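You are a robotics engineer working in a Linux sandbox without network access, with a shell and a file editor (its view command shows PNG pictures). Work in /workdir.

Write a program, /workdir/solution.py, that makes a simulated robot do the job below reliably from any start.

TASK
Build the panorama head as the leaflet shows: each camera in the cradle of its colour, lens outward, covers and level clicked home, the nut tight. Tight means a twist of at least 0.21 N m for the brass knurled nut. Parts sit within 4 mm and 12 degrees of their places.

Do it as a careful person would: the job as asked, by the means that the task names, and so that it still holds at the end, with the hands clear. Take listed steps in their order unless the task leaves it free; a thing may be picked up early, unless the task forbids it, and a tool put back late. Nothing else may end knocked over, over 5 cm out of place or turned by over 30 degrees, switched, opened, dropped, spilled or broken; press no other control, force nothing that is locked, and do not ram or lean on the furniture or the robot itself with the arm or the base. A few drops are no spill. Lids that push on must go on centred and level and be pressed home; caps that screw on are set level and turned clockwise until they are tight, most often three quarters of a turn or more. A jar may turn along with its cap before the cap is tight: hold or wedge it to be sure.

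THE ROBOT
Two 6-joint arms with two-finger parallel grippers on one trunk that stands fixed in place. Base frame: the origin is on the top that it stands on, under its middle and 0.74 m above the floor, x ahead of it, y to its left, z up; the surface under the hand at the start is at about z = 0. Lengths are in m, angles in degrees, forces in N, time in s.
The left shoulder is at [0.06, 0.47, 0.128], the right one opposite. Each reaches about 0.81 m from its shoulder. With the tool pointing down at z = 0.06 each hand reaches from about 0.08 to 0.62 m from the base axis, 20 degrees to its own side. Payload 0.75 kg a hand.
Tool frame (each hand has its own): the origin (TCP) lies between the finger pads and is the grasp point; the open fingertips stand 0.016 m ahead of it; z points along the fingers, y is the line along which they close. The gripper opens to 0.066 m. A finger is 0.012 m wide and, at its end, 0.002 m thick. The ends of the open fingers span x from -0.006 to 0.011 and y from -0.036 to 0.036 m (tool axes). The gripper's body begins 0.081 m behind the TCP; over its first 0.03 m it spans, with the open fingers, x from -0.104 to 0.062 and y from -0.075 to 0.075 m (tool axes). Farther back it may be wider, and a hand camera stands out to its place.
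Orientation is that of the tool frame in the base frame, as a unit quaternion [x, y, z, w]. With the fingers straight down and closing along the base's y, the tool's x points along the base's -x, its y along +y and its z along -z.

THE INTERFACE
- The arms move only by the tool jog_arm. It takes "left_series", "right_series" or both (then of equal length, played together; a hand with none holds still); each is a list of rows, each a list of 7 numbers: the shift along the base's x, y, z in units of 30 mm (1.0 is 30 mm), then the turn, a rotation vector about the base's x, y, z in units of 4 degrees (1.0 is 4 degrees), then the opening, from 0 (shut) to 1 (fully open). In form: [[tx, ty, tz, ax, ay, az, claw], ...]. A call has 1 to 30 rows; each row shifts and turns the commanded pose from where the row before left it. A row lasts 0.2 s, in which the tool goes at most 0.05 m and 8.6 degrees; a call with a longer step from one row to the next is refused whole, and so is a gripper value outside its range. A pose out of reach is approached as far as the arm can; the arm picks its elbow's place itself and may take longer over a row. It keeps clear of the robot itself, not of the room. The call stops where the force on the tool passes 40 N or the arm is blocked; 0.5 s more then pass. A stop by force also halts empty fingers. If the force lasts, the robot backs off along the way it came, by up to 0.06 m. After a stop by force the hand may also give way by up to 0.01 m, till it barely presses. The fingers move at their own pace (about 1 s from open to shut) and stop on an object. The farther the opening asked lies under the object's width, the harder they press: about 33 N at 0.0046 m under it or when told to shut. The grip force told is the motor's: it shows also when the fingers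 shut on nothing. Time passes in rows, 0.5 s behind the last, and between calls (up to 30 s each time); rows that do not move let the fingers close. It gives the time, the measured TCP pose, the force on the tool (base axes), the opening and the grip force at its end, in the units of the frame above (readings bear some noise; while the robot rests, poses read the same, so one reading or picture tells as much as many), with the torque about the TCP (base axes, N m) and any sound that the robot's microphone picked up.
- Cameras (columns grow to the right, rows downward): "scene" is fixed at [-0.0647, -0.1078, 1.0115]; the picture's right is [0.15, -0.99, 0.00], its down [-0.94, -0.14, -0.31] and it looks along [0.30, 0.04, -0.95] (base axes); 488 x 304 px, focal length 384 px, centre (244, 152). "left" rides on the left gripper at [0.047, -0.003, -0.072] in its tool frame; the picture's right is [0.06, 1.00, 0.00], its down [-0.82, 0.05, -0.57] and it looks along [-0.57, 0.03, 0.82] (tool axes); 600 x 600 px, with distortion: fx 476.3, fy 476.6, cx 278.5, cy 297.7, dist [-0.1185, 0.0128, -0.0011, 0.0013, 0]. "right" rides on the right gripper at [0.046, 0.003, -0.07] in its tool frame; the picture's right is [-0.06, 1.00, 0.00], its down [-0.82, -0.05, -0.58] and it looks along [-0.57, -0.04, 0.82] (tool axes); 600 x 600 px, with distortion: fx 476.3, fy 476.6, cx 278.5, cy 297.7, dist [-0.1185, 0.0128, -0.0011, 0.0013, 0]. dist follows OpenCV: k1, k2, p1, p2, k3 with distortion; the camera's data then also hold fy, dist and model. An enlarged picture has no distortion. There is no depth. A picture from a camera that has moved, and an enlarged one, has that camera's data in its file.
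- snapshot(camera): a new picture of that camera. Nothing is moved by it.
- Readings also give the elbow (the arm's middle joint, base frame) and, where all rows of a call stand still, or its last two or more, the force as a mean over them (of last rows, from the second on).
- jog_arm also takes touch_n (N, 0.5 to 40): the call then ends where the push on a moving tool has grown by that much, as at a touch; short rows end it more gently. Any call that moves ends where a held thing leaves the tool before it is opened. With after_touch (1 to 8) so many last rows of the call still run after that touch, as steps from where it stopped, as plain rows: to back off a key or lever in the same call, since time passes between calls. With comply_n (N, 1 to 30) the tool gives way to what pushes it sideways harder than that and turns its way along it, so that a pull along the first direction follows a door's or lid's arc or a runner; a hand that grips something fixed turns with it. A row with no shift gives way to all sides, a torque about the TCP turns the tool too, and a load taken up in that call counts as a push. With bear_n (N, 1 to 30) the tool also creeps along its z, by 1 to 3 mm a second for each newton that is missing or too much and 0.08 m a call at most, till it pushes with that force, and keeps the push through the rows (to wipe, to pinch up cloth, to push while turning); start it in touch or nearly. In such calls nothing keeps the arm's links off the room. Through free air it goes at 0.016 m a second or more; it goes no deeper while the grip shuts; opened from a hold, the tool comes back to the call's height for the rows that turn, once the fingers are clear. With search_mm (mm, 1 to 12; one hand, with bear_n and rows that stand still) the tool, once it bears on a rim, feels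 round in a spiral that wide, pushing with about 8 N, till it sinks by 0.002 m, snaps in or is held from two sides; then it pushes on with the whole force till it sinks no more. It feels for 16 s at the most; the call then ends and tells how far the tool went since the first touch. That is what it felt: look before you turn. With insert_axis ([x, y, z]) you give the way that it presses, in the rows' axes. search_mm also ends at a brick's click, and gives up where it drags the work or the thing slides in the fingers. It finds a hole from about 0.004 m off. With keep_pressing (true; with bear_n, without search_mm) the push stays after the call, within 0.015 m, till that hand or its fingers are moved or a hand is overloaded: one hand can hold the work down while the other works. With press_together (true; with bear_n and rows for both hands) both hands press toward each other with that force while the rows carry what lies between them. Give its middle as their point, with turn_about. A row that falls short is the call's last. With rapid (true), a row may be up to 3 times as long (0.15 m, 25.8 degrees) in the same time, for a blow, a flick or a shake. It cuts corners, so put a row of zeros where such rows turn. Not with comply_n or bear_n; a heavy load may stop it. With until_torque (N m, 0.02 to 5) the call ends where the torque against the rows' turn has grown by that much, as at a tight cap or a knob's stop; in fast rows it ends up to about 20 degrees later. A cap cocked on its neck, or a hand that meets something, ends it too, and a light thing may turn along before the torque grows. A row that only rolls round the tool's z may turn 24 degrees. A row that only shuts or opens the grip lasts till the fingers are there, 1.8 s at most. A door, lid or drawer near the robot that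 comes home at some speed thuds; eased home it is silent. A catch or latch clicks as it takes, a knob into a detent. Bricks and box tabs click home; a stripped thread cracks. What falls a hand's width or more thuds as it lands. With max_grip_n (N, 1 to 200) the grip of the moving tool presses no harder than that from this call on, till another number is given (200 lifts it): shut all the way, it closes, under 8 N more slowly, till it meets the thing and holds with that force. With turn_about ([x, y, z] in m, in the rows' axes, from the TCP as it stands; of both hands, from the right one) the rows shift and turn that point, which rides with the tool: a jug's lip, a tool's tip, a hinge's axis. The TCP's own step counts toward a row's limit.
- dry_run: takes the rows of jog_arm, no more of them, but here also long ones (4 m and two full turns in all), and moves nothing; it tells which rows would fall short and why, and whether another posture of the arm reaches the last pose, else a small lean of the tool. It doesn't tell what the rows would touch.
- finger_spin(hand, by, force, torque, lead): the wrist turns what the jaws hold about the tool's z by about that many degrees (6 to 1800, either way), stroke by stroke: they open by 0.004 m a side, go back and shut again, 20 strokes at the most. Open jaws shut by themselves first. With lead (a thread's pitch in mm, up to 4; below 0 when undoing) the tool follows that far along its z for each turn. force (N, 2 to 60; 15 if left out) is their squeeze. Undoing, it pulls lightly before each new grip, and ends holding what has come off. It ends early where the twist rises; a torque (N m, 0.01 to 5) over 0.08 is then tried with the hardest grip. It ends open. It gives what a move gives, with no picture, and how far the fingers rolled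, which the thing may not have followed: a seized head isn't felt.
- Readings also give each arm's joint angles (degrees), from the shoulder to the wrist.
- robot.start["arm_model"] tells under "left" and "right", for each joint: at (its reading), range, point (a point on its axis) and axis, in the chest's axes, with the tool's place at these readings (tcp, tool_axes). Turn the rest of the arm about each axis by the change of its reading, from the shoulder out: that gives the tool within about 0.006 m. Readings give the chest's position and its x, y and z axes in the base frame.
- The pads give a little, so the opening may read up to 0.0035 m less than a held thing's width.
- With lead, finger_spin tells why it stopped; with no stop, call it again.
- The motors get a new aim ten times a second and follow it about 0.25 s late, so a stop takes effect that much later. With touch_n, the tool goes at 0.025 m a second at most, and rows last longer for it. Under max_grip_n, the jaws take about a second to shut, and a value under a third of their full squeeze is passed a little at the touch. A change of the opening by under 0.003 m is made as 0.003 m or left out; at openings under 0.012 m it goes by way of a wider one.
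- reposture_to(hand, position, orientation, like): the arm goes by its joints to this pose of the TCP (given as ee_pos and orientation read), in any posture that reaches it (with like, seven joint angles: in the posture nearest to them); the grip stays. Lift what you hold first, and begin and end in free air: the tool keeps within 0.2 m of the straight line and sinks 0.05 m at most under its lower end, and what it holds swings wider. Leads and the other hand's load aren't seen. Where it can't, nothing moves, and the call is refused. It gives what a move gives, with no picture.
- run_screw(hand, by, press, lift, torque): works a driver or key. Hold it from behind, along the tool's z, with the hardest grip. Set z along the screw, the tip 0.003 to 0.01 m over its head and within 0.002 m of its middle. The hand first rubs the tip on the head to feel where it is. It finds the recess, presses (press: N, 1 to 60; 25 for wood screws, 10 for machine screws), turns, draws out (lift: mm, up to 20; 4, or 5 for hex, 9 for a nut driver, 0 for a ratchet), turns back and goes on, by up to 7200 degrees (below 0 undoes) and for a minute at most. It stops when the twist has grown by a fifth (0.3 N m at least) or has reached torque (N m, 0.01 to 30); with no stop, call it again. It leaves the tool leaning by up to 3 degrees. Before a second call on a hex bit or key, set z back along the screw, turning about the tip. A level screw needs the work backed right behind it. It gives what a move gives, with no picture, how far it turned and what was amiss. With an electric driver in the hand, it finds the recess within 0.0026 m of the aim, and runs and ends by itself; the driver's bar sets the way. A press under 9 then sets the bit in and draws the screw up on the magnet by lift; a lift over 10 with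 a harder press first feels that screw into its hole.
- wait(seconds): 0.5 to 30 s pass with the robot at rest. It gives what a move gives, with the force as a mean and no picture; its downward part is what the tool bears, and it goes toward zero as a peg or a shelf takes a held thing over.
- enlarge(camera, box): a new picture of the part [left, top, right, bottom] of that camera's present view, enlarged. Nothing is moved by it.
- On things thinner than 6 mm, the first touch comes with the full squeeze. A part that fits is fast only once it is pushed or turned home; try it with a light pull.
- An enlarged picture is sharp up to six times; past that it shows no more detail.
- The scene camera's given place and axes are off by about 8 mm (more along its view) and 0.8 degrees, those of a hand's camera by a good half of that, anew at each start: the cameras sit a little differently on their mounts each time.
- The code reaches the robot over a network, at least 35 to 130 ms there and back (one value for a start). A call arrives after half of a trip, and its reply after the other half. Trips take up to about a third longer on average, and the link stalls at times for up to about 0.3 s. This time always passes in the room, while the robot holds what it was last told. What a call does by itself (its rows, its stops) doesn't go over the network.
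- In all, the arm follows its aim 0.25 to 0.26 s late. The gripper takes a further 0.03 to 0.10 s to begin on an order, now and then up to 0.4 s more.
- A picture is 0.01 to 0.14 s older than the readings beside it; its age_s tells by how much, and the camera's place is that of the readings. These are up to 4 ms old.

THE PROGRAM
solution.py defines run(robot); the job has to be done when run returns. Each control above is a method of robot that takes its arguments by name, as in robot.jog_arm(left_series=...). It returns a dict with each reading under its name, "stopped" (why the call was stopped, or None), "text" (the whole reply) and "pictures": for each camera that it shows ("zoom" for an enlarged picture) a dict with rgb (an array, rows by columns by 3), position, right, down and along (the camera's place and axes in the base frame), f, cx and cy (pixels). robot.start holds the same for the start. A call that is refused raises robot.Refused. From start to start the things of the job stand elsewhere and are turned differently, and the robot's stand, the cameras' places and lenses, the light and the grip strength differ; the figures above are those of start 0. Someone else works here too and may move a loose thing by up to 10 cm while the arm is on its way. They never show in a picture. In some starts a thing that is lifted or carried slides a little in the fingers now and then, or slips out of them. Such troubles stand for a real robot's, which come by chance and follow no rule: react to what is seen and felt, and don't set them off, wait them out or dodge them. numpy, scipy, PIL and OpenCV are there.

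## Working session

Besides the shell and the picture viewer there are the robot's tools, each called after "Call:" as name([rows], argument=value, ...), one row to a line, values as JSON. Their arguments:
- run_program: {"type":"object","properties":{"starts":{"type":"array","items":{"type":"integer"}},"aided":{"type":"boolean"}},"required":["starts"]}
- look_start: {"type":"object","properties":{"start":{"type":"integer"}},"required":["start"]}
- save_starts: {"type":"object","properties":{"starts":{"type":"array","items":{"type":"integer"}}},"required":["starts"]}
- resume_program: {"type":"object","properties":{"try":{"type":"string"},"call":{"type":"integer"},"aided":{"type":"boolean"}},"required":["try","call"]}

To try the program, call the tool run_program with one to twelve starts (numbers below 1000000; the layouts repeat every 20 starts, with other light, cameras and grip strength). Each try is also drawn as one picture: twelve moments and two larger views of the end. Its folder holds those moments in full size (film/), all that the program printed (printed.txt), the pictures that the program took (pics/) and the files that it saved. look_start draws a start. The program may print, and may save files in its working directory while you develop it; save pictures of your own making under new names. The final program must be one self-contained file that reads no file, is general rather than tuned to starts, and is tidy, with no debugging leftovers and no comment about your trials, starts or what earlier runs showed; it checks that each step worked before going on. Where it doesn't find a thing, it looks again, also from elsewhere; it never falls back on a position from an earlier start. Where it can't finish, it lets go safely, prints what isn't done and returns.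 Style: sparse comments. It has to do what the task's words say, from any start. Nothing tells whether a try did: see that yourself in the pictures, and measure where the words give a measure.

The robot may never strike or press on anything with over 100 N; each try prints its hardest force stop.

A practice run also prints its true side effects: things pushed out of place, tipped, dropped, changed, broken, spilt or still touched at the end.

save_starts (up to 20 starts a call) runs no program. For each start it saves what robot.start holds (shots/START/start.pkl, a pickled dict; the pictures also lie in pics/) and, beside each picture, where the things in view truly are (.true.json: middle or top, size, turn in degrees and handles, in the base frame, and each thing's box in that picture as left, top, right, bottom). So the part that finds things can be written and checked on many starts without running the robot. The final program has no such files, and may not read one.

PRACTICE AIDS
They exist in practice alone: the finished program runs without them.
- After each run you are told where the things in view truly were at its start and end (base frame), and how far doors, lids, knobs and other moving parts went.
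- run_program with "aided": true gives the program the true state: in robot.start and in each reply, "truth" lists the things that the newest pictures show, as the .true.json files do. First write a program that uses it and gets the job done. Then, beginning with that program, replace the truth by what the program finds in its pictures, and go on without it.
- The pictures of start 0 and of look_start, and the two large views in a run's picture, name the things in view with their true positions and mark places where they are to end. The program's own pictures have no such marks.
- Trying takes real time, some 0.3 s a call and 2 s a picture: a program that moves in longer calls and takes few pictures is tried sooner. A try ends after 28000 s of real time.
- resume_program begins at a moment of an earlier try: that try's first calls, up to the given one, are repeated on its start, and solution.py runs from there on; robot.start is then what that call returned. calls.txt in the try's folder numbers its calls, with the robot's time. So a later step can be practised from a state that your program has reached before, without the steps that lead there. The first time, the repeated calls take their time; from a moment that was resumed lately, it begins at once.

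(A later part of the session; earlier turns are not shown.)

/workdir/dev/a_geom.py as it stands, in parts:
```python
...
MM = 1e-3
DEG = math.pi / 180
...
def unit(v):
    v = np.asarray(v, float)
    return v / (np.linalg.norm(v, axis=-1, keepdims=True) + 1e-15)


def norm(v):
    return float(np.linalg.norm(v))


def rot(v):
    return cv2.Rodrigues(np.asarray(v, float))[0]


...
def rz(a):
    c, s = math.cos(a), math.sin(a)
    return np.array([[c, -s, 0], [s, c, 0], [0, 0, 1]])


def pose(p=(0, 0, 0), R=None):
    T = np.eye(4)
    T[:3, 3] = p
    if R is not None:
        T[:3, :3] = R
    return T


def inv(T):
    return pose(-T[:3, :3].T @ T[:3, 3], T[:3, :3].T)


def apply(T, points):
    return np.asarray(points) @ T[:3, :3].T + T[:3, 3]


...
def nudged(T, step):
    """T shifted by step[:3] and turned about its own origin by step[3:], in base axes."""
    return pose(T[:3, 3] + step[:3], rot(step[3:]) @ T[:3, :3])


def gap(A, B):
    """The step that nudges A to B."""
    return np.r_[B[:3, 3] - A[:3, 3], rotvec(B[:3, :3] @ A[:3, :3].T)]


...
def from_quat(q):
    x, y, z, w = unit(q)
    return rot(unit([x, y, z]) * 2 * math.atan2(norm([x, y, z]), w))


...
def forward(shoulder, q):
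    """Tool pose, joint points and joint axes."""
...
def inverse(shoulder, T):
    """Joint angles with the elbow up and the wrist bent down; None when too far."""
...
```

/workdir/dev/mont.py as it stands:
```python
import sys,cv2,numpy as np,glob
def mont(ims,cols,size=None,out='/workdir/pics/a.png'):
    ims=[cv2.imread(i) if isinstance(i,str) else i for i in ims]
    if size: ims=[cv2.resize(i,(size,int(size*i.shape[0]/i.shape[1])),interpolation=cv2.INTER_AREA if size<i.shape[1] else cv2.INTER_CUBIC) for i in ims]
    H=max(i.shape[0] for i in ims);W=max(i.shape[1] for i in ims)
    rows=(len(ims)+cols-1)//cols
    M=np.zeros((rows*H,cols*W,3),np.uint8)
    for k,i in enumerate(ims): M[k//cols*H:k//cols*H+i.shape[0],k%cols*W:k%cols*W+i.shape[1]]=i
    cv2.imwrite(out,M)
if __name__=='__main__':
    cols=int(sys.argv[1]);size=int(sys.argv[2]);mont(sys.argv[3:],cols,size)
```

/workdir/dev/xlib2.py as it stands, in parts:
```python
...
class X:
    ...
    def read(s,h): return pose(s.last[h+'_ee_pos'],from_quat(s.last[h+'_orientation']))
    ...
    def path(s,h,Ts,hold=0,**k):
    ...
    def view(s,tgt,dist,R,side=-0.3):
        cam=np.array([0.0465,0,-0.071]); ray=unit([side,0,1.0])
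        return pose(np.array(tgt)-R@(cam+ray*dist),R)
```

```bash
cd /workdir
cat > dev/b_mesh.py <<'EOF'


# ------------------------------------------------------------------ meshes

PAINTS = ("red", "green", "blue", "yellow", "orange", "brass", "lime", "black", "white", "steel",
          "finger", "tray", "ground")
PAINT = {name: i for i, name in enumerate(PAINTS)}


def oblong(length, width, radius, z, steps=3):
    """A ring of points: a rectangle with rounded corners, in mm."""
    a = (np.arange(4)[:, None] + np.linspace(0, 1, steps + 1)) * math.pi / 2
    x = np.array([1, -1, -1, 1])[:, None] * (length / 2 - radius) + radius * np.cos(a)
    y = np.array([1, 1, -1, -1])[:, None] * (width / 2 - radius) + radius * np.sin(a)
    return np.c_[x.ravel(), y.ravel(), np.full(x.size, z)]


def circle(diameter, z, count=32, phase=0.0):
    a = phase + np.arange(count) * 2 * math.pi / count
    radius = diameter / 2 * (1 + (1 - math.cos(math.pi / count)) * 2 / 3 * (count > 8))
    return np.c_[radius * np.cos(a), radius * np.sin(a), np.full(count, z)]


def hexagon(across_flats, z):
    return circle(across_flats / math.cos(30 * DEG), z, 6)


def loft(rings, paint, at=None, hollow=False):
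    """Skins rings that run up the outside and on over the top; paint may be one per band."""
    rings = np.array(rings, float) * MM
    count, n = rings.shape[:2]
    paints = [paint] * count if isinstance(paint, str) else list(paint)
    verts, tris, labels = list(rings.reshape(-1, 3)), [], []
    for i in range(count if hollow else count - 1):
        for j in range(n):
            a, b = i * n + j, i * n + (j + 1) % n
            c, d = (i + 1) % count * n + (j + 1) % n, (i + 1) % count * n + j
            tris += [(a, b, c), (a, c, d)]
            labels += [PAINT[paints[i]]] * 2
    if not hollow:
        verts += [rings[0].mean(0), rings[-1].mean(0)]
        for j in range(n):
            top = (count - 1) * n
            tris += [(count * n, (j + 1) % n, j), (count * n + 1, top + j, top + (j + 1) % n)]
            labels += [PAINT[paints[0]], PAINT[paints[-1]]]
    verts = np.array(verts)
    return verts if at is None else apply(at, verts), np.array(tris), np.array(labels)


class Mesh:
    """Closed solids with the edges that can show in a picture."""

    def __init__(self, *solids):
        starts = np.cumsum([0] + [len(s[0]) for s in solids])
        self.verts = np.vstack([s[0] for s in solids])
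        self.tris = np.vstack([s[1] + k for s, k in zip(solids, starts)])
        self.labels = np.concatenate([s[2] for s in solids])
        a, b, c = (self.verts[self.tris[:, k]] for k in range(3))
        self.normals = unit(np.cross(b - a, c - a))
        self.levels = (self.normals * a).sum(1)
        owner = {(t[k], t[(k + 1) % 3]): i for i, t in enumerate(self.tris.tolist()) for k in range(3)}
        edges = np.array([(u, v, i, owner[v, u]) for (u, v), i in owner.items() if u < v])
        bend = (self.normals[edges[:, 2]] * self.normals[edges[:, 3]]).sum(1)
        painted = self.labels[edges[:, 2]] != self.labels[edges[:, 3]]
        keep = (bend < 0.9999) | painted
        self.edges, self.painted, self.sharp = edges[keep], painted[keep], bend[keep] < 0.5
        self.centre = (self.verts.min(0) + self.verts.max(0)) / 2
        self.radius = float(np.linalg.norm(self.verts - self.centre, axis=1).max())
EOF
cat > dev/d_fit.py <<'EOF'


# --------------------------------------------------------- contour fitting

# Log chroma (red over green, blue over green) of each paint, and its spread along and across.
CHROMA = {"red": (1.15, -0.02), "green": (-0.66, -0.60), "blue": (-0.48, 0.58), "yellow": (0.19, -1.15),
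          "orange": (0.70, -1.15), "brass": (0.30, -0.95), "lime": (-0.40, -1.15)}


class View:
    """A picture without distortion; at is the camera's pose as the robot reads it."""

    def __init__(self, picture, gains=(1, 1, 1)):
        self.rgb = picture["rgb"].astype(np.float32) * np.array(gains, np.float32)
        self.f, self.c = picture["f"], np.array([picture["cx"], picture["cy"]]) - 0.5
        self.size = np.array(self.rgb.shape[1::-1])
        u, _, vt = np.linalg.svd(np.array([picture["right"], picture["down"], picture["along"]]).T)
        self.at = pose(picture["position"], u @ vt)
        self.light = float(np.percentile(self.rgb[::6, ::6].mean(2), 80))

    def project(self, X):
        return X[..., :2] / np.maximum(X[..., 2:], 1e-4) * self.f + self.c

    def rays(self, uv):
        uv = np.atleast_2d(uv)
        return np.c_[(uv - self.c) / self.f, np.ones(len(uv))]

    def inside(self, uv, margin=0):
        return ((uv > margin) & (uv < self.size - 1 - margin)).all(-1)

    def sample(self, uv):
        uv = uv.astype(np.float32)
        return cv2.remap(self.rgb, uv[..., 0], uv[..., 1], cv2.INTER_LINEAR, borderMode=cv2.BORDER_REPLICATE)


def likeness(rgb, paint, light):
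    """How well colours go with a paint, from 0 to 1."""
    logs = np.log(rgb + 10.0)
    u, v = logs[..., 0] - logs[..., 1], logs[..., 2] - logs[..., 1]
    shade = rgb.mean(-1) / light
    if paint in CHROMA:
        a, b = CHROMA[paint]
        along = (u * a + v * b) / (a * a + b * b)
        across = (u * b - v * a) / math.hypot(a, b)
        hue = np.arctan2(across, np.maximum(along * math.hypot(a, b), 0) + 0.15)
        return np.clip((along - 0.3) / 0.25, 0, 1) * np.exp(-(hue / 0.33) ** 4)
    grey = np.exp(-((u * u + v * v) / 0.3 ** 2) ** 2)
    if paint in ("black", "finger"):
        return np.exp(-((u * u + v * v) / 0.4 ** 2) ** 2) * np.clip((0.55 - shade) / 0.2, 0, 1)
    return grey * np.clip((shade - 0.15) / 0.2, 0, 1) if paint == "white" else 0.3 + 0.7 * grey


class Backdrop:
    """The front faces of bodies (mesh, pose in the camera's frame), for casting rays."""

    def __init__(self, bodies):
        self.groups = []
        for mesh, T in bodies:
            front = mesh.normals @ inv(T)[:3, 3] > mesh.levels + 1e-9
            a, b, c = apply(T, mesh.verts)[mesh.tris[front]].transpose(1, 0, 2)
            planes = np.array([np.cross(b, c), np.cross(c, a), np.cross(a, b)])
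            planes /= (planes[0] * a).sum(1)[:, None]
            self.groups.append((apply(T, mesh.centre), mesh.radius, planes, mesh.labels[front]))

    def cast(self, rays):
        """Depth, paint and body of the first hit along each ray."""
        nearness = np.zeros(len(rays))
        paint, body = np.full(len(rays), PAINT["ground"]), np.full(len(rays), -1)
        ways = unit(rays)
        for k, (centre, radius, planes, labels) in enumerate(self.groups):
            rows = np.flatnonzero(centre @ centre - (ways @ centre) ** 2 < radius ** 2)
            if len(rows) and len(labels):
                r = rays[rows]
                hits = np.minimum(np.minimum(r @ planes[0].T, r @ planes[1].T), r @ planes[2].T) >= 0
                i, j = np.nonzero(hits)
                near = (r[i] * planes[:, j].sum(0)).sum(1)
                order = np.argsort(near)
                order = order[near[order] > nearness[rows[i[order]]]]
                i, j = rows[i[order]], j[order]
                nearness[i], paint[i], body[i] = near[order], labels[j], k
        return 1 / np.maximum(nearness, 1e-3), paint, body


@dataclass
class Contour:
    edge: np.ndarray
    share: np.ndarray
    points: np.ndarray
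    uv: np.ndarray
    normal: np.ndarray
    inner: np.ndarray
    outer: np.ndarray


def contour(view, mesh, T, backdrop, count):
    """Points on the visible outlines and paint borders of a body, with the paints on both sides."""
    front = mesh.normals @ inv(T)[:3, 3] > mesh.levels
    first, second = front[mesh.edges[:, 2]], front[mesh.edges[:, 3]]
    X = apply(T, mesh.verts)
    shown = (first != second) | (first & second & mesh.painted)
    shown &= (X[mesh.edges[:, 0], 2] > 0.015) & (X[mesh.edges[:, 1], 2] > 0.015)
    ids = np.flatnonzero(shown)
    a, b = view.project(X[mesh.edges[ids, 0]]), view.project(X[mesh.edges[ids, 1]])
    seen = ((np.maximum(a, b) > 0) & (np.minimum(a, b) < view.size)).all(1)
    ids, a, b = ids[seen], a[seen], b[seen]
    length = np.linalg.norm(b - a, axis=1)
    ends = np.cumsum(length)
    total = ends[-1] if len(ends) else 0.0
    along = np.arange(0.5, total, max(3.0, total / count))
    k = np.searchsorted(ends, along)
    share, edge = 1 - (ends[k] - along) / length[k], ids[k]
    points = (mesh.verts[mesh.edges[edge, 0]] * (1 - share[:, None])
              + mesh.verts[mesh.edges[edge, 1]] * share[:, None])
    X = apply(T, points)
    uv = view.project(X)
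    normal = unit(b[k] - a[k])[:, ::-1] * [-1, 1] * np.where(first[edge], 1, -1)[:, None]
    inner = mesh.labels[np.where(first[edge], mesh.edges[edge, 2], mesh.edges[edge, 3])]
    depth, paint, _ = backdrop.cast(view.rays(np.vstack([uv + 2.5 * normal, uv - 1.5 * normal])))
    n = len(uv)
    outer, free = paint[:n], depth[:n] - X[:, 2]
    slack = 1.0 * MM + 8 * X[:, 2] / view.f
    keep = view.inside(uv, 4) & (free > -slack) & (depth[n:] > X[:, 2] - 2 * slack) & (paint[n:] == inner)
    keep &= (outer != inner) | (free > 1.5 * slack)
    keep &= (outer != PAINT["finger"]) | ((inner != PAINT["black"]) & (free > 0))
    return Contour(*(v[keep] for v in (edge, share, points, uv, normal, inner, outer)))


def edge_scores(view, c, reach):
    """For each point, how likely its border lies at each offset along the normal, and that offset."""
    stride = max(1.0, reach / 16)
    half = int(math.ceil(reach / stride))
    offsets = np.arange(-half - 4, half + 5) * stride
    line = c.uv[:, None] + offsets[:, None] * c.normal[:, None]
    side = (c.normal[:, ::-1] * [-1, 1])[:, None]
    rgb = sum(view.sample(line + side * t) for t in (-2, -1, 0, 1, 2)) / 5
    rgb = (rgb[:, :-2] + 2 * rgb[:, 1:-1] + rgb[:, 2:]) / 4
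    slope = np.linalg.norm(rgb[:, 2:] - rgb[:, :-2], axis=2)
    before, here, after = slope[:, 1:-3], slope[:, 2:-2], slope[:, 3:-1]
    peak = (here >= before) & (here > after)
    fine = np.clip(0.5 * (after - before) / np.maximum(2 * here - before - after, 1e-3), -0.5, 0.5)
    within, beyond = (rgb[:, :-6] + rgb[:, 1:-5]) / 2, (rgb[:, 6:] + rgb[:, 5:-1]) / 2
    contrast = np.linalg.norm(within - beyond, axis=2) / (np.minimum(within, beyond).mean(2) + 25)
    score = peak * contrast ** 2 / (contrast ** 2 + 0.2 ** 2) * here / (here + 4)
    for inner, outer in set(zip(c.inner.tolist(), c.outer.tolist())):
        rows = (c.inner == inner) & (c.outer == outer)
        a, b = PAINTS[inner], PAINTS[outer]
        score[rows] *= 0.03 + 0.97 * likeness(within[rows], a, view.light)
        if a != b and a not in ("white", "steel"):
            score[rows] *= 1 - 0.92 * likeness(beyond[rows], a, view.light)
        if a != b and (b in CHROMA or b == "black"):
            score[rows] *= 0.1 + 0.9 * likeness(beyond[rows], b, view.light)
            score[rows] *= 1 - 0.7 * likeness(within[rows], b, view.light)
    score *= view.inside(line[:, 4:-4], 2)
    return score, offsets[4:-4] + fine * stride


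def pixel_rows(view, X, normal, origin):
    """How far points move along their normals, in pixels, as a body shifts and turns about origin."""
    g = np.c_[normal, -(normal * X[:, :2]).sum(1) / X[:, 2]] * (view.f / X[:, 2:])
    return np.hstack([g, np.cross(X - origin, g)])


@dataclass
class Fit:
    """A pose in the camera's frame, what the picture alone tells of it, and the share of outline found."""
    T: np.ndarray
    information: np.ndarray
    pull: np.ndarray
    found: float
    points: int


def fit_pose(view, members, T, prior, others=(), reaches=(16, 8, 4, 3), count=500, start=None):
    """Fits a rigid group of (mesh, offset) to the picture; T and prior are the pose's belief."""
    belief, T = T, T if start is None else start
    H, pull, found, n = np.zeros((6, 6)), np.zeros(6), 0.0, 0
    for reach in reaches:
        bodies = [(mesh, T @ offset) for mesh, offset in members]
        backdrop = Backdrop(bodies + list(others))
        whole = sum(mesh.radius for mesh, _ in members)
        parts = [contour(view, mesh, at, backdrop, count * mesh.radius / whole) for mesh, at in bodies]
        for part, (_, offset) in zip(parts, members):
            part.points = apply(offset, part.points)
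        c = Contour(*(np.concatenate(v) for v in zip(*(vars(p).values() for p in parts))))
        n = len(c.uv)
        if n < 8:
            return Fit(T, np.zeros((6, 6)), np.zeros(6), 0.0, n)
        score, offsets = edge_scores(view, c, reach)
        rows = np.arange(n)
        for spread in reach * np.array([0.7, 0.5, 0.35, 0.25]):
            X = apply(T, c.points)
            misses = offsets - ((view.project(X) - c.uv) * c.normal).sum(1)[:, None]
            weights = score / (1 + (misses / spread) ** 2) ** 2
            best = weights.argmax(1)
            miss, weight = misses[rows, best], weights[rows, best]
            J = pixel_rows(view, X, c.normal, T[:3, 3])
            noise = (0.4 + 0.2 * spread + 0.06 * MM * view.f / X[:, 2]) * math.sqrt(max(1, n / 40))
            weighted = J.T * (weight / noise ** 2)
            H, pull = weighted @ J, weighted @ miss
            step = np.linalg.solve(H + prior, pull + prior @ gap(T, belief))
            T, pull = nudged(T, step), pull - H @ step
        close = np.abs(miss - J @ step) < 1.3 + 0.15 * MM * view.f / X[:, 2]
        found = float(np.mean(close & (score[rows, best] > 0.12)))
    return Fit(T, H, pull, found, n)
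EOF
cat > dev/dbg.py <<'EOF'
def draw(view,bodies,others=(),count=900,scale=1,img=None,col=(255,255,0)):
    im=np.clip(view.rgb*(170/max(view.light,60)),0,255).astype(np.uint8) if img is None else img
    if img is None and scale!=1: im=cv2.resize(im,None,fx=scale,fy=scale,interpolation=cv2.INTER_CUBIC)
    im=np.ascontiguousarray(im)
    bd=Backdrop(list(bodies)+list(others))
    for m,T in bodies:
        c=contour(view,m,T,bd,count)
        for u in c.uv: cv2.circle(im,tuple(np.round(((u+0.5)*scale-0.5)*16).astype(int)),14,col,-1,cv2.LINE_AA,4)
    return im
def info6(pos,ang): return np.diag(1/np.r_[np.ones(3)*pos,np.ones(3)*ang]**2)
EOF
cat > dev/lib.py <<'EOF'
import sys,pickle,time,os,json,glob
sys.path.insert(0,'/workdir/dev')
from mont import mont
for f in ('a_geom','b_mesh','c_shapes','d_fit','dbg'):
    if os.path.exists(f'/workdir/dev/{f}.py'): exec(compile(open(f'/workdir/dev/{f}.py').read(),f,'exec'))
np.set_printoptions(precision=2,suppress=True,linewidth=170)
S={'left':np.array([0.06,0.47,0.128]),'right':np.array([0.06,-0.47,0.128])}
def show(ims,cols,size=None): mont([i[...,::-1] for i in ims],cols,size)
EOF
cat > dev/h1.py <<'EOF'
from lib import *
HP=dict(D=176,t=8,ch=0.8,R=48,L=66,W=34,rc=3,h=10,l=60,w=28,ri=1.0,co=0.6,ci=1.0,SR=68,SW=30,Sr=6,Sh=8,Sd=23,Sc=0.6,Sci=0.6,hx=12,hz=86,hz2=89,hx2=8,td=8,tz=104,tc=0.8)
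def head(p):
    p=type('P',(),p)
    s=[loft([circle(p.D-2*p.ch,0,72),circle(p.D,p.ch,72),circle(p.D,p.t-p.ch,72),circle(p.D-2*p.ch,p.t,72)],'steel'),
       loft([hexagon(p.hx,p.t),hexagon(p.hx,p.hz),hexagon(p.hx2,p.hz2)],'steel'),
       loft([circle(p.td,p.hz2,16),circle(p.td,p.tz-p.tc,16),circle(p.td-2*p.tc,p.tz,16)],'steel')]
    for k,c in enumerate(('red','green','blue')):
        at=pose(R=rz(k*120*DEG))@pose([0,-p.R*MM,p.t*MM])
        s.append(loft([oblong(p.L,p.W,p.rc,0),oblong(p.L,p.W,p.rc,p.h-p.co),oblong(p.L-2*p.co,p.W-2*p.co,p.rc-p.co,p.h),oblong(p.l+2*p.ci,p.w+2*p.ci,p.ri+p.ci,p.h),oblong(p.l,p.w,p.ri,p.h-p.ci),oblong(p.l,p.w,p.ri,0)],c,at,True))
    at=pose(R=rz(-30*DEG))@pose([p.SR*MM,0,p.t*MM],rz(30*DEG))
    def cir(d,z): return circle(d,z,24,7.5*DEG)
    s.append(loft([oblong(p.SW,p.SW,p.Sr,0,5),oblong(p.SW,p.SW,p.Sr,p.Sh-p.Sc,5),oblong(p.SW-2*p.Sc,p.SW-2*p.Sc,p.Sr-p.Sc,p.Sh,5),cir(p.Sd+2*p.Sci,p.Sh),cir(p.Sd,p.Sh-p.Sci),cir(p.Sd,0)],'black',at,True))
    return Mesh(*s)
def truthpose(l,name='round steel head'):
    t=[t for t in l['truth'] if t['name']==name][0]
    return pose([t['centre'][0],t['centre'][1],t['foot_top_z'][0]],rz(t['yaw']*DEG))
def coarse(v,m,T):
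    # align by colour blob centres
    got=[];want=[]
    for k,c in enumerate(('red','green','blue')):
        X=apply(T,rz(k*120*DEG)@[0,-0.048,0.014]);uv=v.project(X)
        mask=(likeness(v.rgb,c,v.light)>0.5).astype(np.uint8)
        n,lab,st,cen=cv2.connectedComponentsWithStats(cv2.morphologyEx(mask,cv2.MORPH_CLOSE,np.ones((7,7))))
        best=None
        for i in range(1,n):
            if st[i,4]<600 or st[i,0]<2 or st[i,1]<2 or st[i,0]+st[i,2]>597 or st[i,1]+st[i,3]>597: continue
            cc=st[i,:2]+st[i,2:4]/2
            if best is None or norm(cc-uv)<norm(best-uv): best=cc
        if best is not None and norm(best-uv)<130: got.append(unit(v.rays(best))[0]);want.append(unit(X))
    if got:
        w=np.median([np.cross(a,b) for a,b in zip(want,got)],0); T=pose(R=rot(w))@T
    return T
if __name__=='__main__':
    m=head(HP);out=[];ims=[]
    for run in ('005_start10','005_start1'):
        L=pickle.load(open(f'runs/{run}/log.pkl','rb'))
        for l in L[2:]:
            v=View(l['pic']);TH=truthpose(l);T0=inv(v.at)@TH
            T=coarse(v,m,T0);t=time.time()
            f=fit_pose(v,[(m,np.eye(4))],T,info6(0.02,5*DEG),reaches=(40,30,20,12,8,4,3),count=900)
            print('%.2f'%f.found,end=' ')
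            out.append(dict(run=run,l=l,T=f.T,found=f.found))
            if len(ims)<4: ims.append(draw(v,[(m,f.T)]))
    print(time.time()-t)
    pickle.dump(out,open('dev/headfits.pkl','wb'));show(ims,2)
EOF
python3 dev/h1.py
```

```text
0.45 0.29 0.37 0.38 0.29 0.34 0.30 0.35 0.46 0.33 0.34 0.40 0.25 0.10 0.43 0.40 0.36 0.33 0.45 0.26 0.40 0.35 0.42 0.38 0.43 0.35 0.37 0.34 0.34 0.39 0.05 0.33 0.40 0.27 0.40 0.27 0.35 0.29 0.37 0.22 0.35 0.40 0.31 0.37 0.37 0.31 0.35 0.35 0.38 0.37 0.36 0.40 0.41 0.34 0.33 0.35 0.30 0.33 0.27 0.38 0.32 0.32 0.43 0.32 0.35 0.34 0.35 0.32 0.33 0.30 0.28 0.38 0.40 0.35 0.42 0.36 0.33 0.38 0.30 0.33 0.34 0.32 0.32 0.40 0.31 0.28 0.27 0.34 0.27 0.34 0.35 0.37 0.28 0.27 0.28 0.35 0.27 0.46 0.26 0.27 0.35 0.37 0.37 0.26 0.3459177017211914
```

View /workdir/pics/a.png

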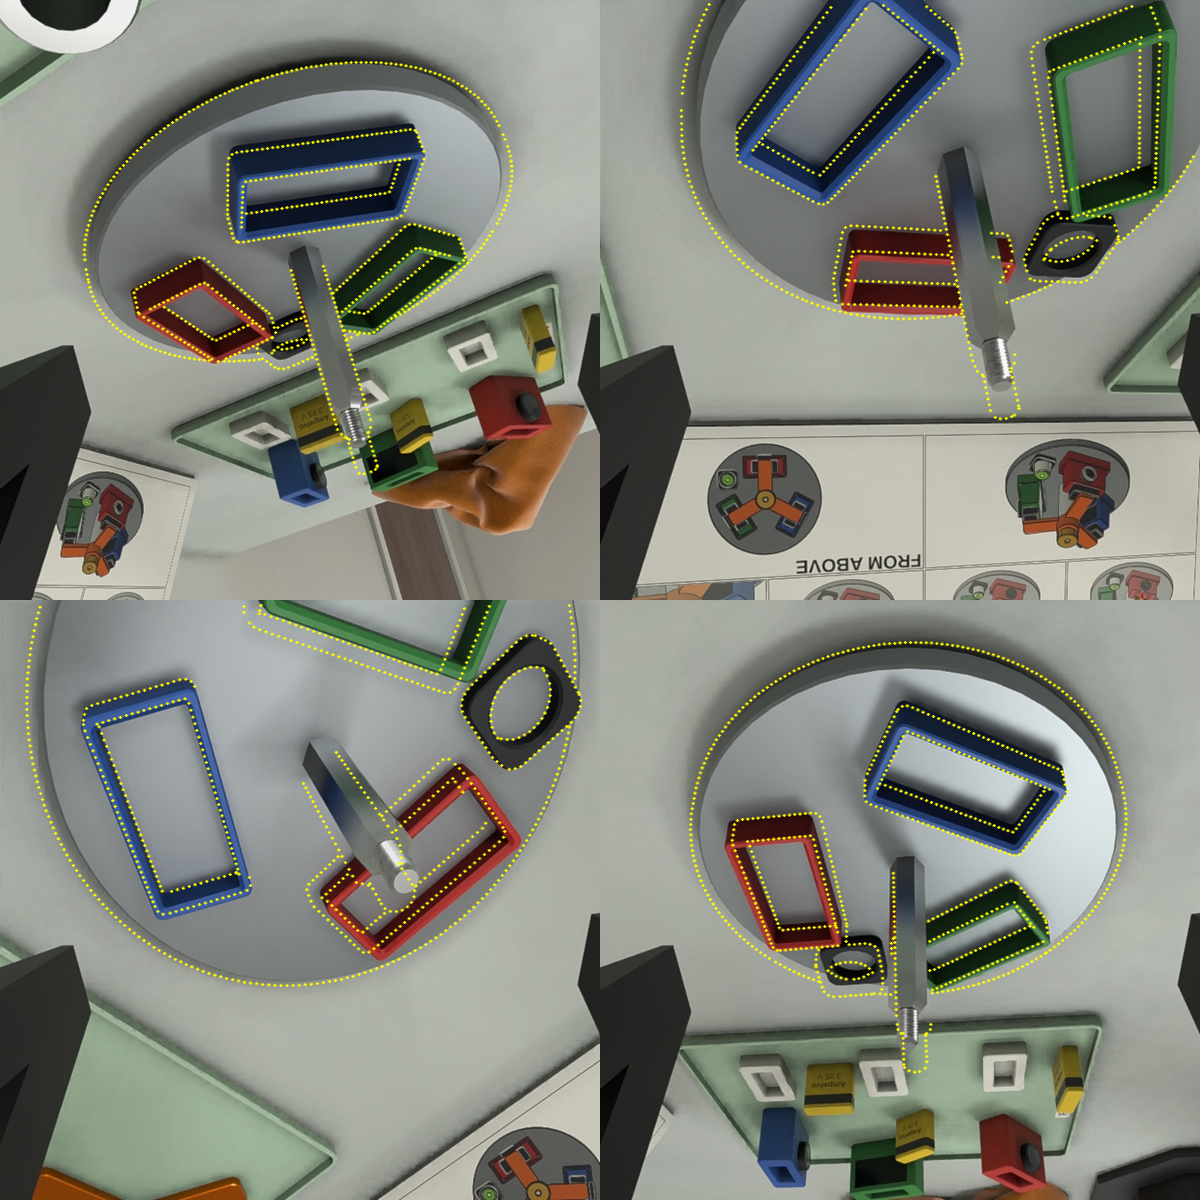

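```bash
cd /workdir; cat > dev/shapefit.py <<'EOF'
from lib import *
def shapefit(make,P,free,items,reaches,count=900,sig=3.0,poseprior=None,verbose=True):
    """items: dicts with view, T (cam frame), optional others, prior/belief."""
    P=dict(P);P0=dict(P)
    for reach in reaches:
        m=make(P);dV=[]
        for k in free:
            Q=dict(P);Q[k]+=0.01;dV.append((make(Q).verts-m.verts)/0.01)
        dV=np.array(dV);data=[]
        for it in items:
            v,T=it['view'],it['T'];c=contour(v,m,T,Backdrop([(m,T)]+list(it.get('others',[]))),count)
            if len(c.uv)<10: continue
            sc,off=edge_scores(v,c,reach*it.get('k',1));X=apply(T,c.points);J=pixel_rows(v,X,c.normal,T[:3,3])
            dP=dV[:,m.edges[c.edge,0]]*(1-c.share)[:,None]+dV[:,m.edges[c.edge,1]]*c.share[:,None]
            Js=np.einsum('knj,nj->nk',dP@T[:3,:3].T,J[:,:3])
            data.append((it,sc,off,J,Js,np.zeros(6)))
        ds=np.zeros(len(free));base=np.array([P[k]-P0[k] for k in free])
        for spread in reach*np.array([.7,.5,.35,.25,.2]):
            A=np.eye(len(free))/sig**2;b=-(base+ds)/sig**2;back=[];fd=[]
            for it,sc,off,J,Js,dp in data:
                sp=spread*it.get('k',1)
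                ms=off-(J@dp+Js@ds)[:,None];w=sc/(1+(ms/sp)**2)**2;bi=w.argmax(1);r=np.arange(len(bi));miss=ms[r,bi];ww=w[r,bi]/(0.5+0.3*sp)**2/10
                pr=it.get('prior',np.diag(1/np.r_[[0.03]*3,[0.2]*3]**2))
                Hp=(J.T*ww)@J+pr;Hps=(J.T*ww)@Js;gp=(J.T*ww)@miss-pr@(dp-gap(it['T'],it.get('belief',it['T'])));Hi=np.linalg.inv(Hp)
                A+=(Js.T*ww)@Js-Hps.T@Hi@Hps;b+=(Js.T*ww)@miss-Hps.T@Hi@gp;back.append((Hi,Hps,gp))
                it['found']=np.mean((abs(miss)<1.2*it.get('k',1))&(sc[r,bi]>.12));fd.append(it['found'])
            st=np.linalg.solve(A,b);ds+=st
            for d,(Hi,Hps,gp) in zip(data,back): d[5][:]+=Hi@(gp-Hps@st)
        for k,d in zip(free,ds): P[k]+=d
        for d in data: d[0]['T']=nudged(d[0]['T'],d[5])
        if verbose: print(reach,'found %.2f'%np.mean(fd),end='; ')
    sd=np.sqrt(np.diag(np.linalg.inv(A)))
    print();print(' '.join(f'{k}={P[k]:.2f}({s:.2f})' for k,s in zip(free,sd)))
    return P
EOF
cat > dev/h2.py <<'EOF'
from shapefit import *
from h1 import *
F=pickle.load(open('dev/headfits.pkl','rb'))
items=[dict(view=View(f['l']['pic']),T=f['T']) for f in F[::2] if f['found']>0.25]
P=dict(HP);P.update(R=52,h=12,SR=70,hz=88,hz2=91,Sh=8)
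P=shapefit(head,P,['t','R','L','W','h','l','w','SR','SW','Sh','Sd','hx','tz'],items,[25,20,16,12,10,8])
P=shapefit(head,P,['t','R','L','W','h','l','w','SR','SW','Sh','Sd','hx','tz','hz','hz2','td','rc','Sr'],items,[12,8,6,4])
pickle.dump((P,[i['T'] for i in items]),open('dev/headP.pkl','wb'))
m=head(P)
show([draw(i['view'],[(m,i['T'])],count=500) for i in items[:4]],2)
EOF
python3 dev/h2.py
```

```text
25 found 0.73; 20 found 0.87; 16 found 0.89; 12 found 0.90; 10 found 0.90; 8 found 0.90; 
t=11.78(0.10) R=52.36(0.02) L=67.57(0.05) W=35.39(0.04) h=12.79(0.05) l=60.08(0.05) w=27.86(0.04) SR=66.45(0.04) SW=31.23(0.06) Sh=6.79(0.09) Sd=23.45(0.08) hx=12.36(0.07) tz=102.28(0.18)
12 found 0.90; 8 found 0.90; 6 found 0.90; 4 found 0.90; 
t=11.79(0.09) R=52.38(0.02) L=67.65(0.05) W=35.43(0.03) h=12.76(0.04) l=60.10(0.04) w=27.85(0.03) SR=66.48(0.03) SW=31.26(0.06) Sh=6.78(0.07) Sd=23.46(0.06) hx=12.41(0.08) tz=102.42(0.17) hz=85.55(0.28) hz2=87.48(0.77) td=7.83(0.10) rc=3.34(0.08) Sr=6.09(0.15)
```

View /workdir/pics/a.png

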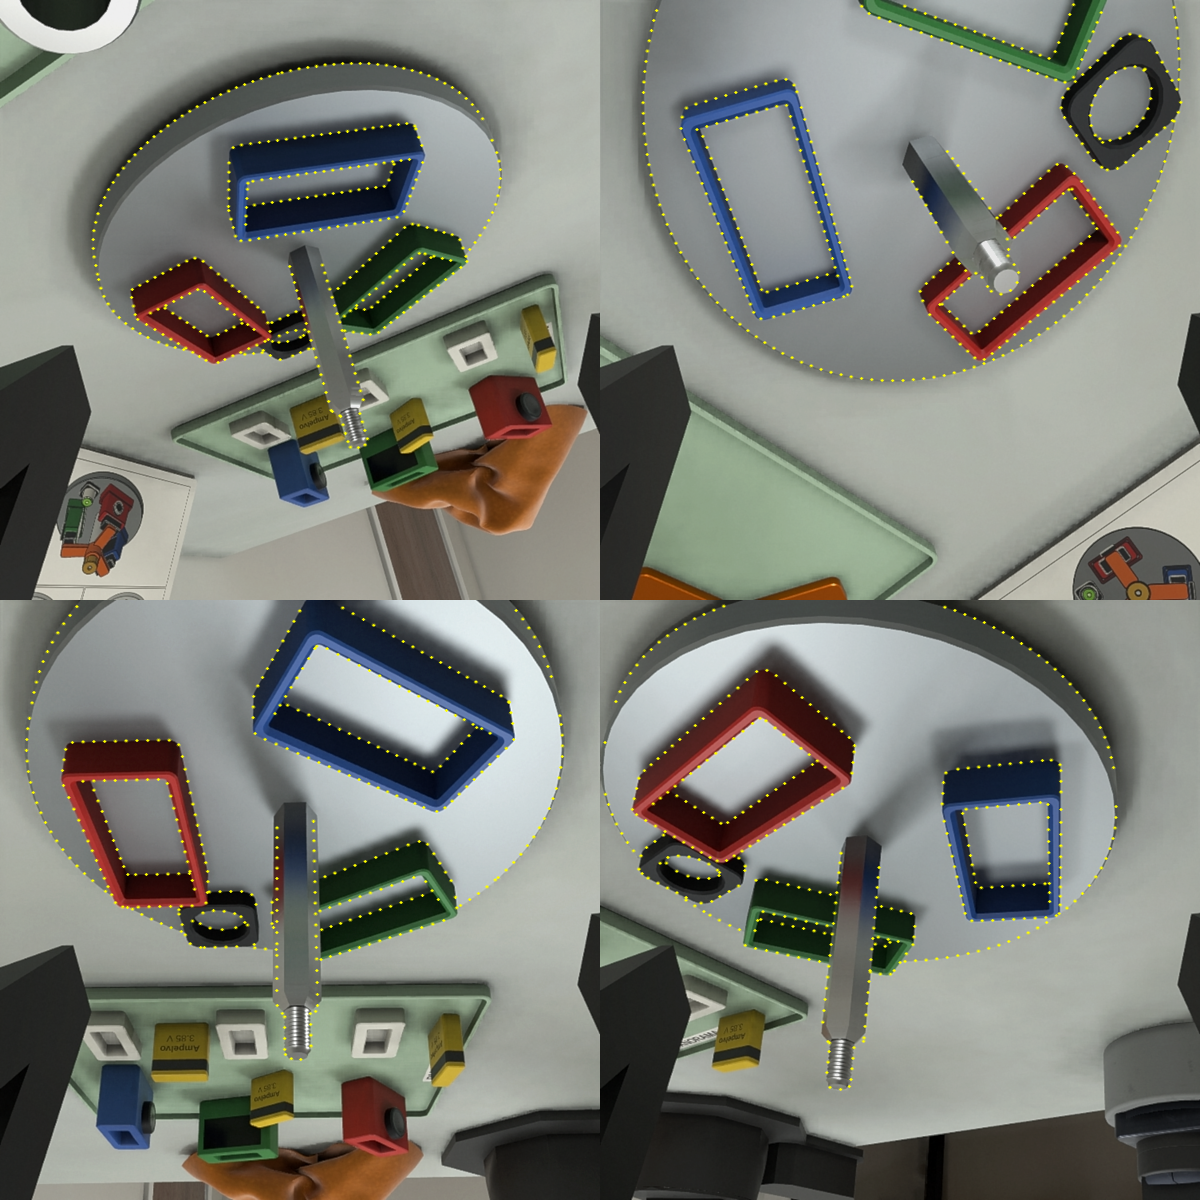

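```bash
cd /workdir; sed -i 's/loft(\[hexagon(p.hx,p.t),hexagon(p.hx,p.hz),hexagon(p.hx2,p.hz2)\],.steel.)/loft([hexagon(p.hx,p.t),hexagon(p.hx,p.hz),hexagon(p.hx2,p.hz2)],"steel",pose(R=rz(p.ph*DEG)))/; s/HP=dict(D=176,/HP=dict(ph=0,D=176,/' dev/h1.py
cat > dev/h3.py <<'EOF'
from shapefit import *
from h1 import *
F=[f for f in pickle.load(open('dev/headfits.pkl','rb')) if f['found']>0.15]
P,_=pickle.load(open('dev/headP.pkl','rb'));P={k:v*0.9928 for k,v in P.items()};P['R']=52;P['ph']=25;P['hx']=12
m=head(P);items=[]
for f in F:
    v=View(f['l']['pic']);r=fit_pose(v,[(m,np.eye(4))],f['T'],info6(0.02,5*DEG),reaches=(25,12,6),count=700)
    items.append(dict(view=v,T=r.T,f=f))
P=shapefit(head,P,['D','t','L','W','h','l','w','SR','SW','Sh','Sd','hx','tz','hz','hz2','hx2','td','rc','Sr','ph','ch','co','ci','ri','Sc','Sci','tc'],items,[6,4,3,3],sig=2)
print(np.array([i['found'] for i in items]))
pickle.dump((P,[dict(run=i['f']['run'],cam=i['f']['l']['cam'],state=i['f']['l']['state'],at=i['view'].at,T=i['T'],TH=truthpose(i['f']['l']),found=i['found'],cmd=i['f']['l']['cmd']) for i in items]),open('dev/headP2.pkl','wb'))
EOF
python3 dev/h3.py
cat > dev/e1.py <<'EOF'
from lib import *
P,I=pickle.load(open('dev/headP2.pkl','rb'))
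np.set_printoptions(formatter={'float':lambda v:'%6.1f'%v})
for run in ('005_start10',):
  for h in ('right',):
    for i in I:
        if i['run']!=run or i['cam']!=h: continue
        st=i['state'];T=pose(st[h+'_ee_pos'],from_quat(st[h+'_orientation']))
        C=inv(T)@i['at'];Tt=i['TH']@inv(i['T'])@inv(C);g=gap(T,Tt)
        q=inverse(S[h],T);qt=inverse(S[h],Tt)
        print(q/DEG,'|',np.r_[g[:3]*1000,g[3:]/DEG],'|',(qt-q)/DEG if qt is not None else '')
EOF
python3 dev/e1.py
```

```text
6 found 0.91; 4 found 0.91; 3 found 0.91; 3 found 0.91; 
D=173.91(0.05) t=11.60(0.08) L=67.06(0.03) W=35.06(0.02) h=12.92(0.12) l=59.61(0.03) w=27.60(0.02) SR=66.01(0.02) SW=30.98(0.04) Sh=6.94(0.25) Sd=23.22(0.05) hx=13.03(0.03) tz=102.06(0.29) hz=83.35(0.16) hz2=86.67(0.60) hx2=7.79(1.05) td=7.79(0.07) rc=3.18(0.05) Sr=6.01(0.09) ph=29.54(0.40) ch=0.02(0.05) co=0.63(0.13) ci=1.46(0.13) ri=1.43(0.12) Sc=0.62(0.27) Sci=1.01(0.27) tc=1.57(0.35)
[0.92 0.94 0.97 0.92 0.92 0.9  0.89 0.91 0.93 0.95 0.91 0.9  0.94 0.95 0.92 0.94 0.92 0.9  0.94 0.93 0.93 0.97 0.91 0.96 0.89 0.93 0.93 0.9  0.88 0.92 0.96 0.9  0.91
 0.89 0.89 0.96 0.91 0.19 0.93 0.91 0.92 0.89 0.95 0.92 0.93 0.94 0.93 0.89 0.94 0.94 0.9  0.91 0.93 0.88 0.88 0.88 0.86 0.88 0.94 0.93 0.94 0.88 0.92 0.95 0.89 0.87
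 0.92 0.91 0.92 0.93 0.93 0.93 0.93 0.92 0.92 0.94 0.9  0.93 0.88 0.92 0.96 0.88 0.94 0.92 0.94 0.89 0.94 0.9  0.91 0.87 0.96 0.95 0.91 0.89 0.9  0.9  0.92 0.91 0.9
 0.92 0.92 0.95]
[  43.0  -22.1  134.2   41.1   39.3  -45.9] | [   5.1    0.3  -12.2   -2.0    0.9    0.8] | [  -0.6    2.8   -0.7   -0.5    0.7   -1.1]
[  85.9    4.6  100.1  -30.5   61.8   84.4] | [  14.8   -7.8   -7.4   -2.1   -2.0   -1.4] | [  -1.2    0.7    0.9   -2.3    0.6    0.6]
[  72.1   20.9   68.9   -8.5   80.5  112.1] | [   7.2  -10.0  -10.5   -3.1   -0.9   -1.2] | [  -0.4    0.6    1.1   -1.9    1.2    0.7]
[  50.0  -10.5  111.0   17.7   56.1  -42.7] | [   7.6   -1.1  -12.2   -2.5    0.3   -0.1] | [  -0.4    2.2   -0.7   -1.5    0.5    0.2]
[  48.2   -3.3  114.1   30.9   44.7  -60.1] | [   5.2    0.7  -11.5   -2.2    0.6    0.5] | [  -0.2    2.4   -1.3   -1.5    1.0    0.4]
[  51.0   39.6   28.9   12.2  112.7  -87.3] | [   4.0    0.0  -10.2   -2.7   -0.1   -1.3] | [   0.3    3.2   -4.1   -1.7    2.7    1.5]
[  34.4   24.4   79.6   38.0   81.2 -115.4] | [  -0.4    2.4   -9.0   -2.5    1.1    0.5] | [   0.7    2.0   -2.0   -1.5    1.5    1.8]
[  58.4   32.6   53.1    5.8   93.4  -98.5] | [   4.4   -0.7  -10.1   -2.6   -0.4   -0.9] | [   0.2    2.2   -2.0   -1.7    1.7    1.2]
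[  40.3  -16.0  127.1   38.8   44.4  -78.0] | [   3.5    2.5  -11.0   -1.8    1.0    0.8] | [   0.1    2.6   -1.1   -0.9    0.6   -0.2]
[  71.1   33.8   47.9  -11.7  100.9  -28.2] | [  11.3   -3.0   -7.9   -2.4   -1.5   -1.4] | [  -0.5    2.1   -1.7   -2.3    1.5    0.2]
[  77.4   28.3   64.3  -22.5   88.2  -65.3] | [  10.1   -1.0   -8.0   -1.8   -1.6   -1.3] | [  -0.5    1.9   -1.1   -1.9    0.9    0.6]
[  70.7   12.6   77.8  -10.3   81.2  -23.3] | [  12.0   -2.5   -8.8   -2.4   -1.3   -1.1] | [  -0.6    1.8   -0.8   -2.1    0.9    0.4]
[  62.3   33.8   47.1   -0.6   99.6  -73.2] | [   7.1   -1.1   -9.7   -2.5   -0.8   -1.2] | [  -0.1    2.3   -2.1   -1.9    1.7    0.8]
[  72.2   36.4   42.6   -7.9  104.8   47.7] | [  10.8   -8.9   -9.0   -3.2   -1.5   -1.4] | [  -0.6    0.9    0.6   -2.4    1.1    0.2]
[  63.9   -8.8  120.8   -0.5   34.8  -10.8] | [  10.3   -2.1  -11.4   -2.4   -0.4   -0.3] | [  -1.0    2.2   -0.7   -1.4    0.5   -0.3]
[  54.0   21.4   69.8   15.8   84.8   11.4] | [   8.2   -6.4  -12.1   -3.3   -0.4   -0.4] | [  -0.3    1.7   -0.8   -2.4    1.4    0.6]
[  62.5   23.0   58.2    5.8   92.9   65.1] | [   8.1   -9.1  -11.2   -3.5   -0.7   -1.0] | [  -0.4    0.9    0.5   -2.3    1.3    0.4]
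[  57.3  -14.0  128.4   17.6   29.2  -33.4] | [   7.3   -0.5  -12.1   -2.3    0.3    0.3] | [  -0.9    2.4   -0.8   -0.5    0.6   -1.1]
[  75.6   31.4   55.2  -15.1   90.8  128.7] | [   6.2  -10.3   -8.8   -2.8   -1.2   -1.5] | [  -0.2    0.2    1.7   -1.9    0.8    1.0]
[  57.9  -12.2  115.6   11.4   48.5   -6.5] | [   9.3   -3.4  -13.1   -2.7   -0.1   -0.2] | [  -0.9    2.1   -0.3   -1.5    0.5   -0.2]
[  93.2    1.1  105.8  -38.7   61.8  101.8] | [  15.6   -7.2   -6.6   -1.6   -2.2   -1.5] | [  -1.3    0.5    1.3   -2.3    0.5    0.7]
[  72.0   18.6   61.7   -4.9   89.2   97.4] | [   8.1   -9.3  -11.0   -3.2   -0.9   -1.4] | [  -0.5    0.5    1.2   -2.0    1.1    0.5]
[  98.7    7.7  106.4  -47.4   66.4   93.8] | [  16.8   -5.8   -2.8   -1.0   -2.6   -1.3] | [  -1.4    0.4    1.2   -2.7    0.5    0.9]
[  58.1   33.3   42.8    6.2  105.9  -32.0] | [   9.0   -2.4  -10.1   -2.9   -0.8   -1.2] | [  -0.2    2.5   -2.4   -2.2    1.9    0.6]
[  45.8   19.4   72.3   19.2   83.0  -99.3] | [   3.1    0.6  -10.7   -2.6    0.4   -0.3] | [   0.4    2.1   -1.6   -1.6    1.3    1.3]
```

```bash
cd /workdir
cat > dev/e2.py <<'EOF'
from lib import *
from scipy.optimize import least_squares
P,I=pickle.load(open('dev/headP2.pkl','rb'))
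np.set_printoptions(formatter={'float':lambda v:'%6.2f'%v})
def levers(h,q):
    T,pts,ax=forward(S[h],q)
    cs=[(pts[1]+pts[2])/2,pts[2]*.4+pts[3]*.6,pts[3]+T[:3,2]*0.085];ms=[0.8,0.75,0.85]
    tau=np.zeros(6)
    for j in range(6):
        for k,first in enumerate((1,2,5)):
            if j<=first: tau[j]+=ax[j]@np.cross(cs[k]-pts[j],[0,0,-9.81*ms[k]])
    return tau
def model(h,q,x,dirs,use):
    tau=levers(h,q)
    dq=x[:6]*DEG
    if 'g' in use: dq=dq+x[6:12]*DEG*tau
    if 's' in use: dq=dq+x[12:18]*DEG*np.tanh(tau/0.1)
    if 'b' in use: dq=dq+x[18:24]*DEG*dirs
    if 'k' in use: dq=dq+x[33:39]*0.01*(q-np.array([0,0.3,1.3,0,1.3,0]))
    T=forward(S[h],q+dq)[0]
    if 'B' in use: T=pose(S[h])@pose(x[39:42]*MM,rot(np.r_[x[42:44],0]*DEG))@pose(-S[h])@T
    return T@pose(x[24:27]*MM,rot(x[27:30]*DEG))
for run in ('005_start10','005_start1'):
  for h in ('right','left'):
    D=[];prev=None
    for i in I:
        if i['run']!=run or i['cam']!=h: continue
        st=i['state'];T=pose(st[h+'_ee_pos'],from_quat(st[h+'_orientation']))
        if not D: C=inv(T)@i['at']
        q=inverse(S[h],i['at']@inv(C)); dirs=np.zeros(6) if prev is None else np.tanh((q-prev)/DEG); prev=q
        if i['found']>0.8: D.append((q,dirs,i))
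    for use in ('','g','gs','gb','gk','gB'):
        def res(x,raw=False):
            r=[]
            for q,dirs,i in D:
                TH=nudged(i['TH'],np.r_[x[30:32]*MM,0,0,0,x[32]*DEG])
                g=gap(model(h,q,x,dirs,use),TH@inv(i['T'])@inv(C));r.append(np.r_[g[:3]/MM,g[3:]/DEG])
            r=np.array(r)
            if raw: return r
            return np.r_[(r/[.5,.5,.5,.15,.15,.15]).ravel(),x[:24]/3,x[24:27]/5,x[27:30]/0.7,x[30:33]/0.3,x[33:39]/3,x[39:42]/5,x[42:44]/2]
        s=least_squares(res,np.zeros(44));x=s.x
        print(run,h,use.ljust(3),'rms',res(x,True).std(0),{'g':x[6:12],'gs':x[12:18],'gb':x[18:24],'gk':x[33:39],'gB':x[39:44],'':''}[use],*((x[:6],x[24:30]) if use=='g' else ()))
EOF
python3 dev/e2.py
```

```text
005_start10 right     rms [  0.35   0.51   0.88   0.09   0.08   0.05] 
005_start10 right g   rms [  0.43   0.63   0.66   0.15   0.07   0.07] [ -0.00  -0.06  -0.16  -0.21   0.02  -0.00] [ -0.16   1.03   0.69  -1.80   1.62   1.10] [ -2.69  -4.57   4.88   0.48  -0.23   0.06]
005_start10 right gs  rms [  0.44   0.63   0.66   0.14   0.07   0.06] [ -0.00   0.51   0.28  -0.04  -0.04  -0.00]
005_start10 right gb  rms [  0.44   0.58   0.67   0.15   0.08   0.06] [ -0.05   0.01   0.05  -0.04   0.02  -0.02]
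005_start10 right gk  rms [  0.31   0.47   0.64   0.12   0.08   0.09] [ -1.07   0.71   0.76   0.93   1.08  -0.08]
005_start10 right gB  rms [  0.19   0.23   0.33   0.06   0.05   0.04] [  6.61   2.31  -2.73  -0.18  -0.31]
005_start10 left     rms [  0.54   0.24   0.35   0.17   0.14   0.12] 
005_start10 left g   rms [  0.51   0.27   0.31   0.13   0.12   0.14] [  0.00   0.00   0.41  -0.35  -0.28  -0.00] [  1.98  -0.24  -1.27  -4.49   0.69   3.86] [ -4.14  -2.00   5.17  -0.33  -0.56   0.21]
005_start10 left gs  rms [  0.52   0.28   0.32   0.13   0.11   0.14] [ -0.00  -0.13  -0.69   0.04  -0.08  -0.00]
005_start10 left gb  rms [  0.49   0.27   0.32   0.13   0.11   0.15] [  0.02  -0.03  -0.04   0.01  -0.03  -0.01]
005_start10 left gk  rms [  0.37   0.29   0.28   0.12   0.08   0.17] [  1.35   1.89   0.66  -0.56  -0.10   0.08]
005_start10 left gB  rms [  0.17   0.20   0.14   0.06   0.06   0.03] [  2.44   2.40  -4.34  -0.55  -0.62]
005_start1 right     rms [  0.37   0.24   0.45   0.11   0.12   0.07] 
005_start1 right g   rms [  0.41   0.26   0.44   0.10   0.12   0.08] [  0.00   0.01  -0.13  -0.08  -0.06   0.00] [ -1.63   0.00   0.78   4.18   0.60   1.53] [ -4.59  -3.06  -0.03  -0.41  -0.03   0.08]
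005_start1 right gs  rms [  0.41   0.26   0.44   0.10   0.12   0.08] [ -0.00  -0.00   0.38   0.01  -0.02   0.00]
005_start1 right gb  rms [  0.39   0.27   0.45   0.10   0.11   0.09] [  0.03  -0.01  -0.03   0.05  -0.03   0.05]
005_start1 right gk  rms [  0.32   0.26   0.44   0.07   0.09   0.12] [  1.24  -0.40   0.33  -0.25  -0.26   0.17]
005_start1 right gB  rms [  0.21   0.19   0.20   0.03   0.06   0.03] [  1.52  -3.08  -3.08   0.32  -0.43]
005_start1 left     rms [  0.34   0.25   0.56   0.08   0.09   0.09] 
005_start1 left g   rms [  0.32   0.27   0.46   0.08   0.08   0.07] [ -0.00  -0.03  -0.29   0.35   0.03   0.00] [ -1.00   0.16   1.24   2.17  -0.89   1.81] [  0.98   5.34   1.81  -0.19  -0.68   0.10]
005_start1 left gs  rms [  0.32   0.27   0.45   0.08   0.08   0.07] [  0.00   0.08   0.61  -0.03   0.00  -0.00]
005_start1 left gb  rms [  0.29   0.26   0.44   0.08   0.08   0.06] [ -0.02   0.04   0.06  -0.02   0.04   0.01]
005_start1 left gk  rms [  0.25   0.26   0.41   0.07   0.07   0.05] [ -0.62  -1.37   0.22   0.57   0.42   0.02]
005_start1 left gB  rms [  0.16   0.21   0.12   0.06   0.04   0.02] [ -1.77  -2.78  -3.17   0.30   0.54]
```

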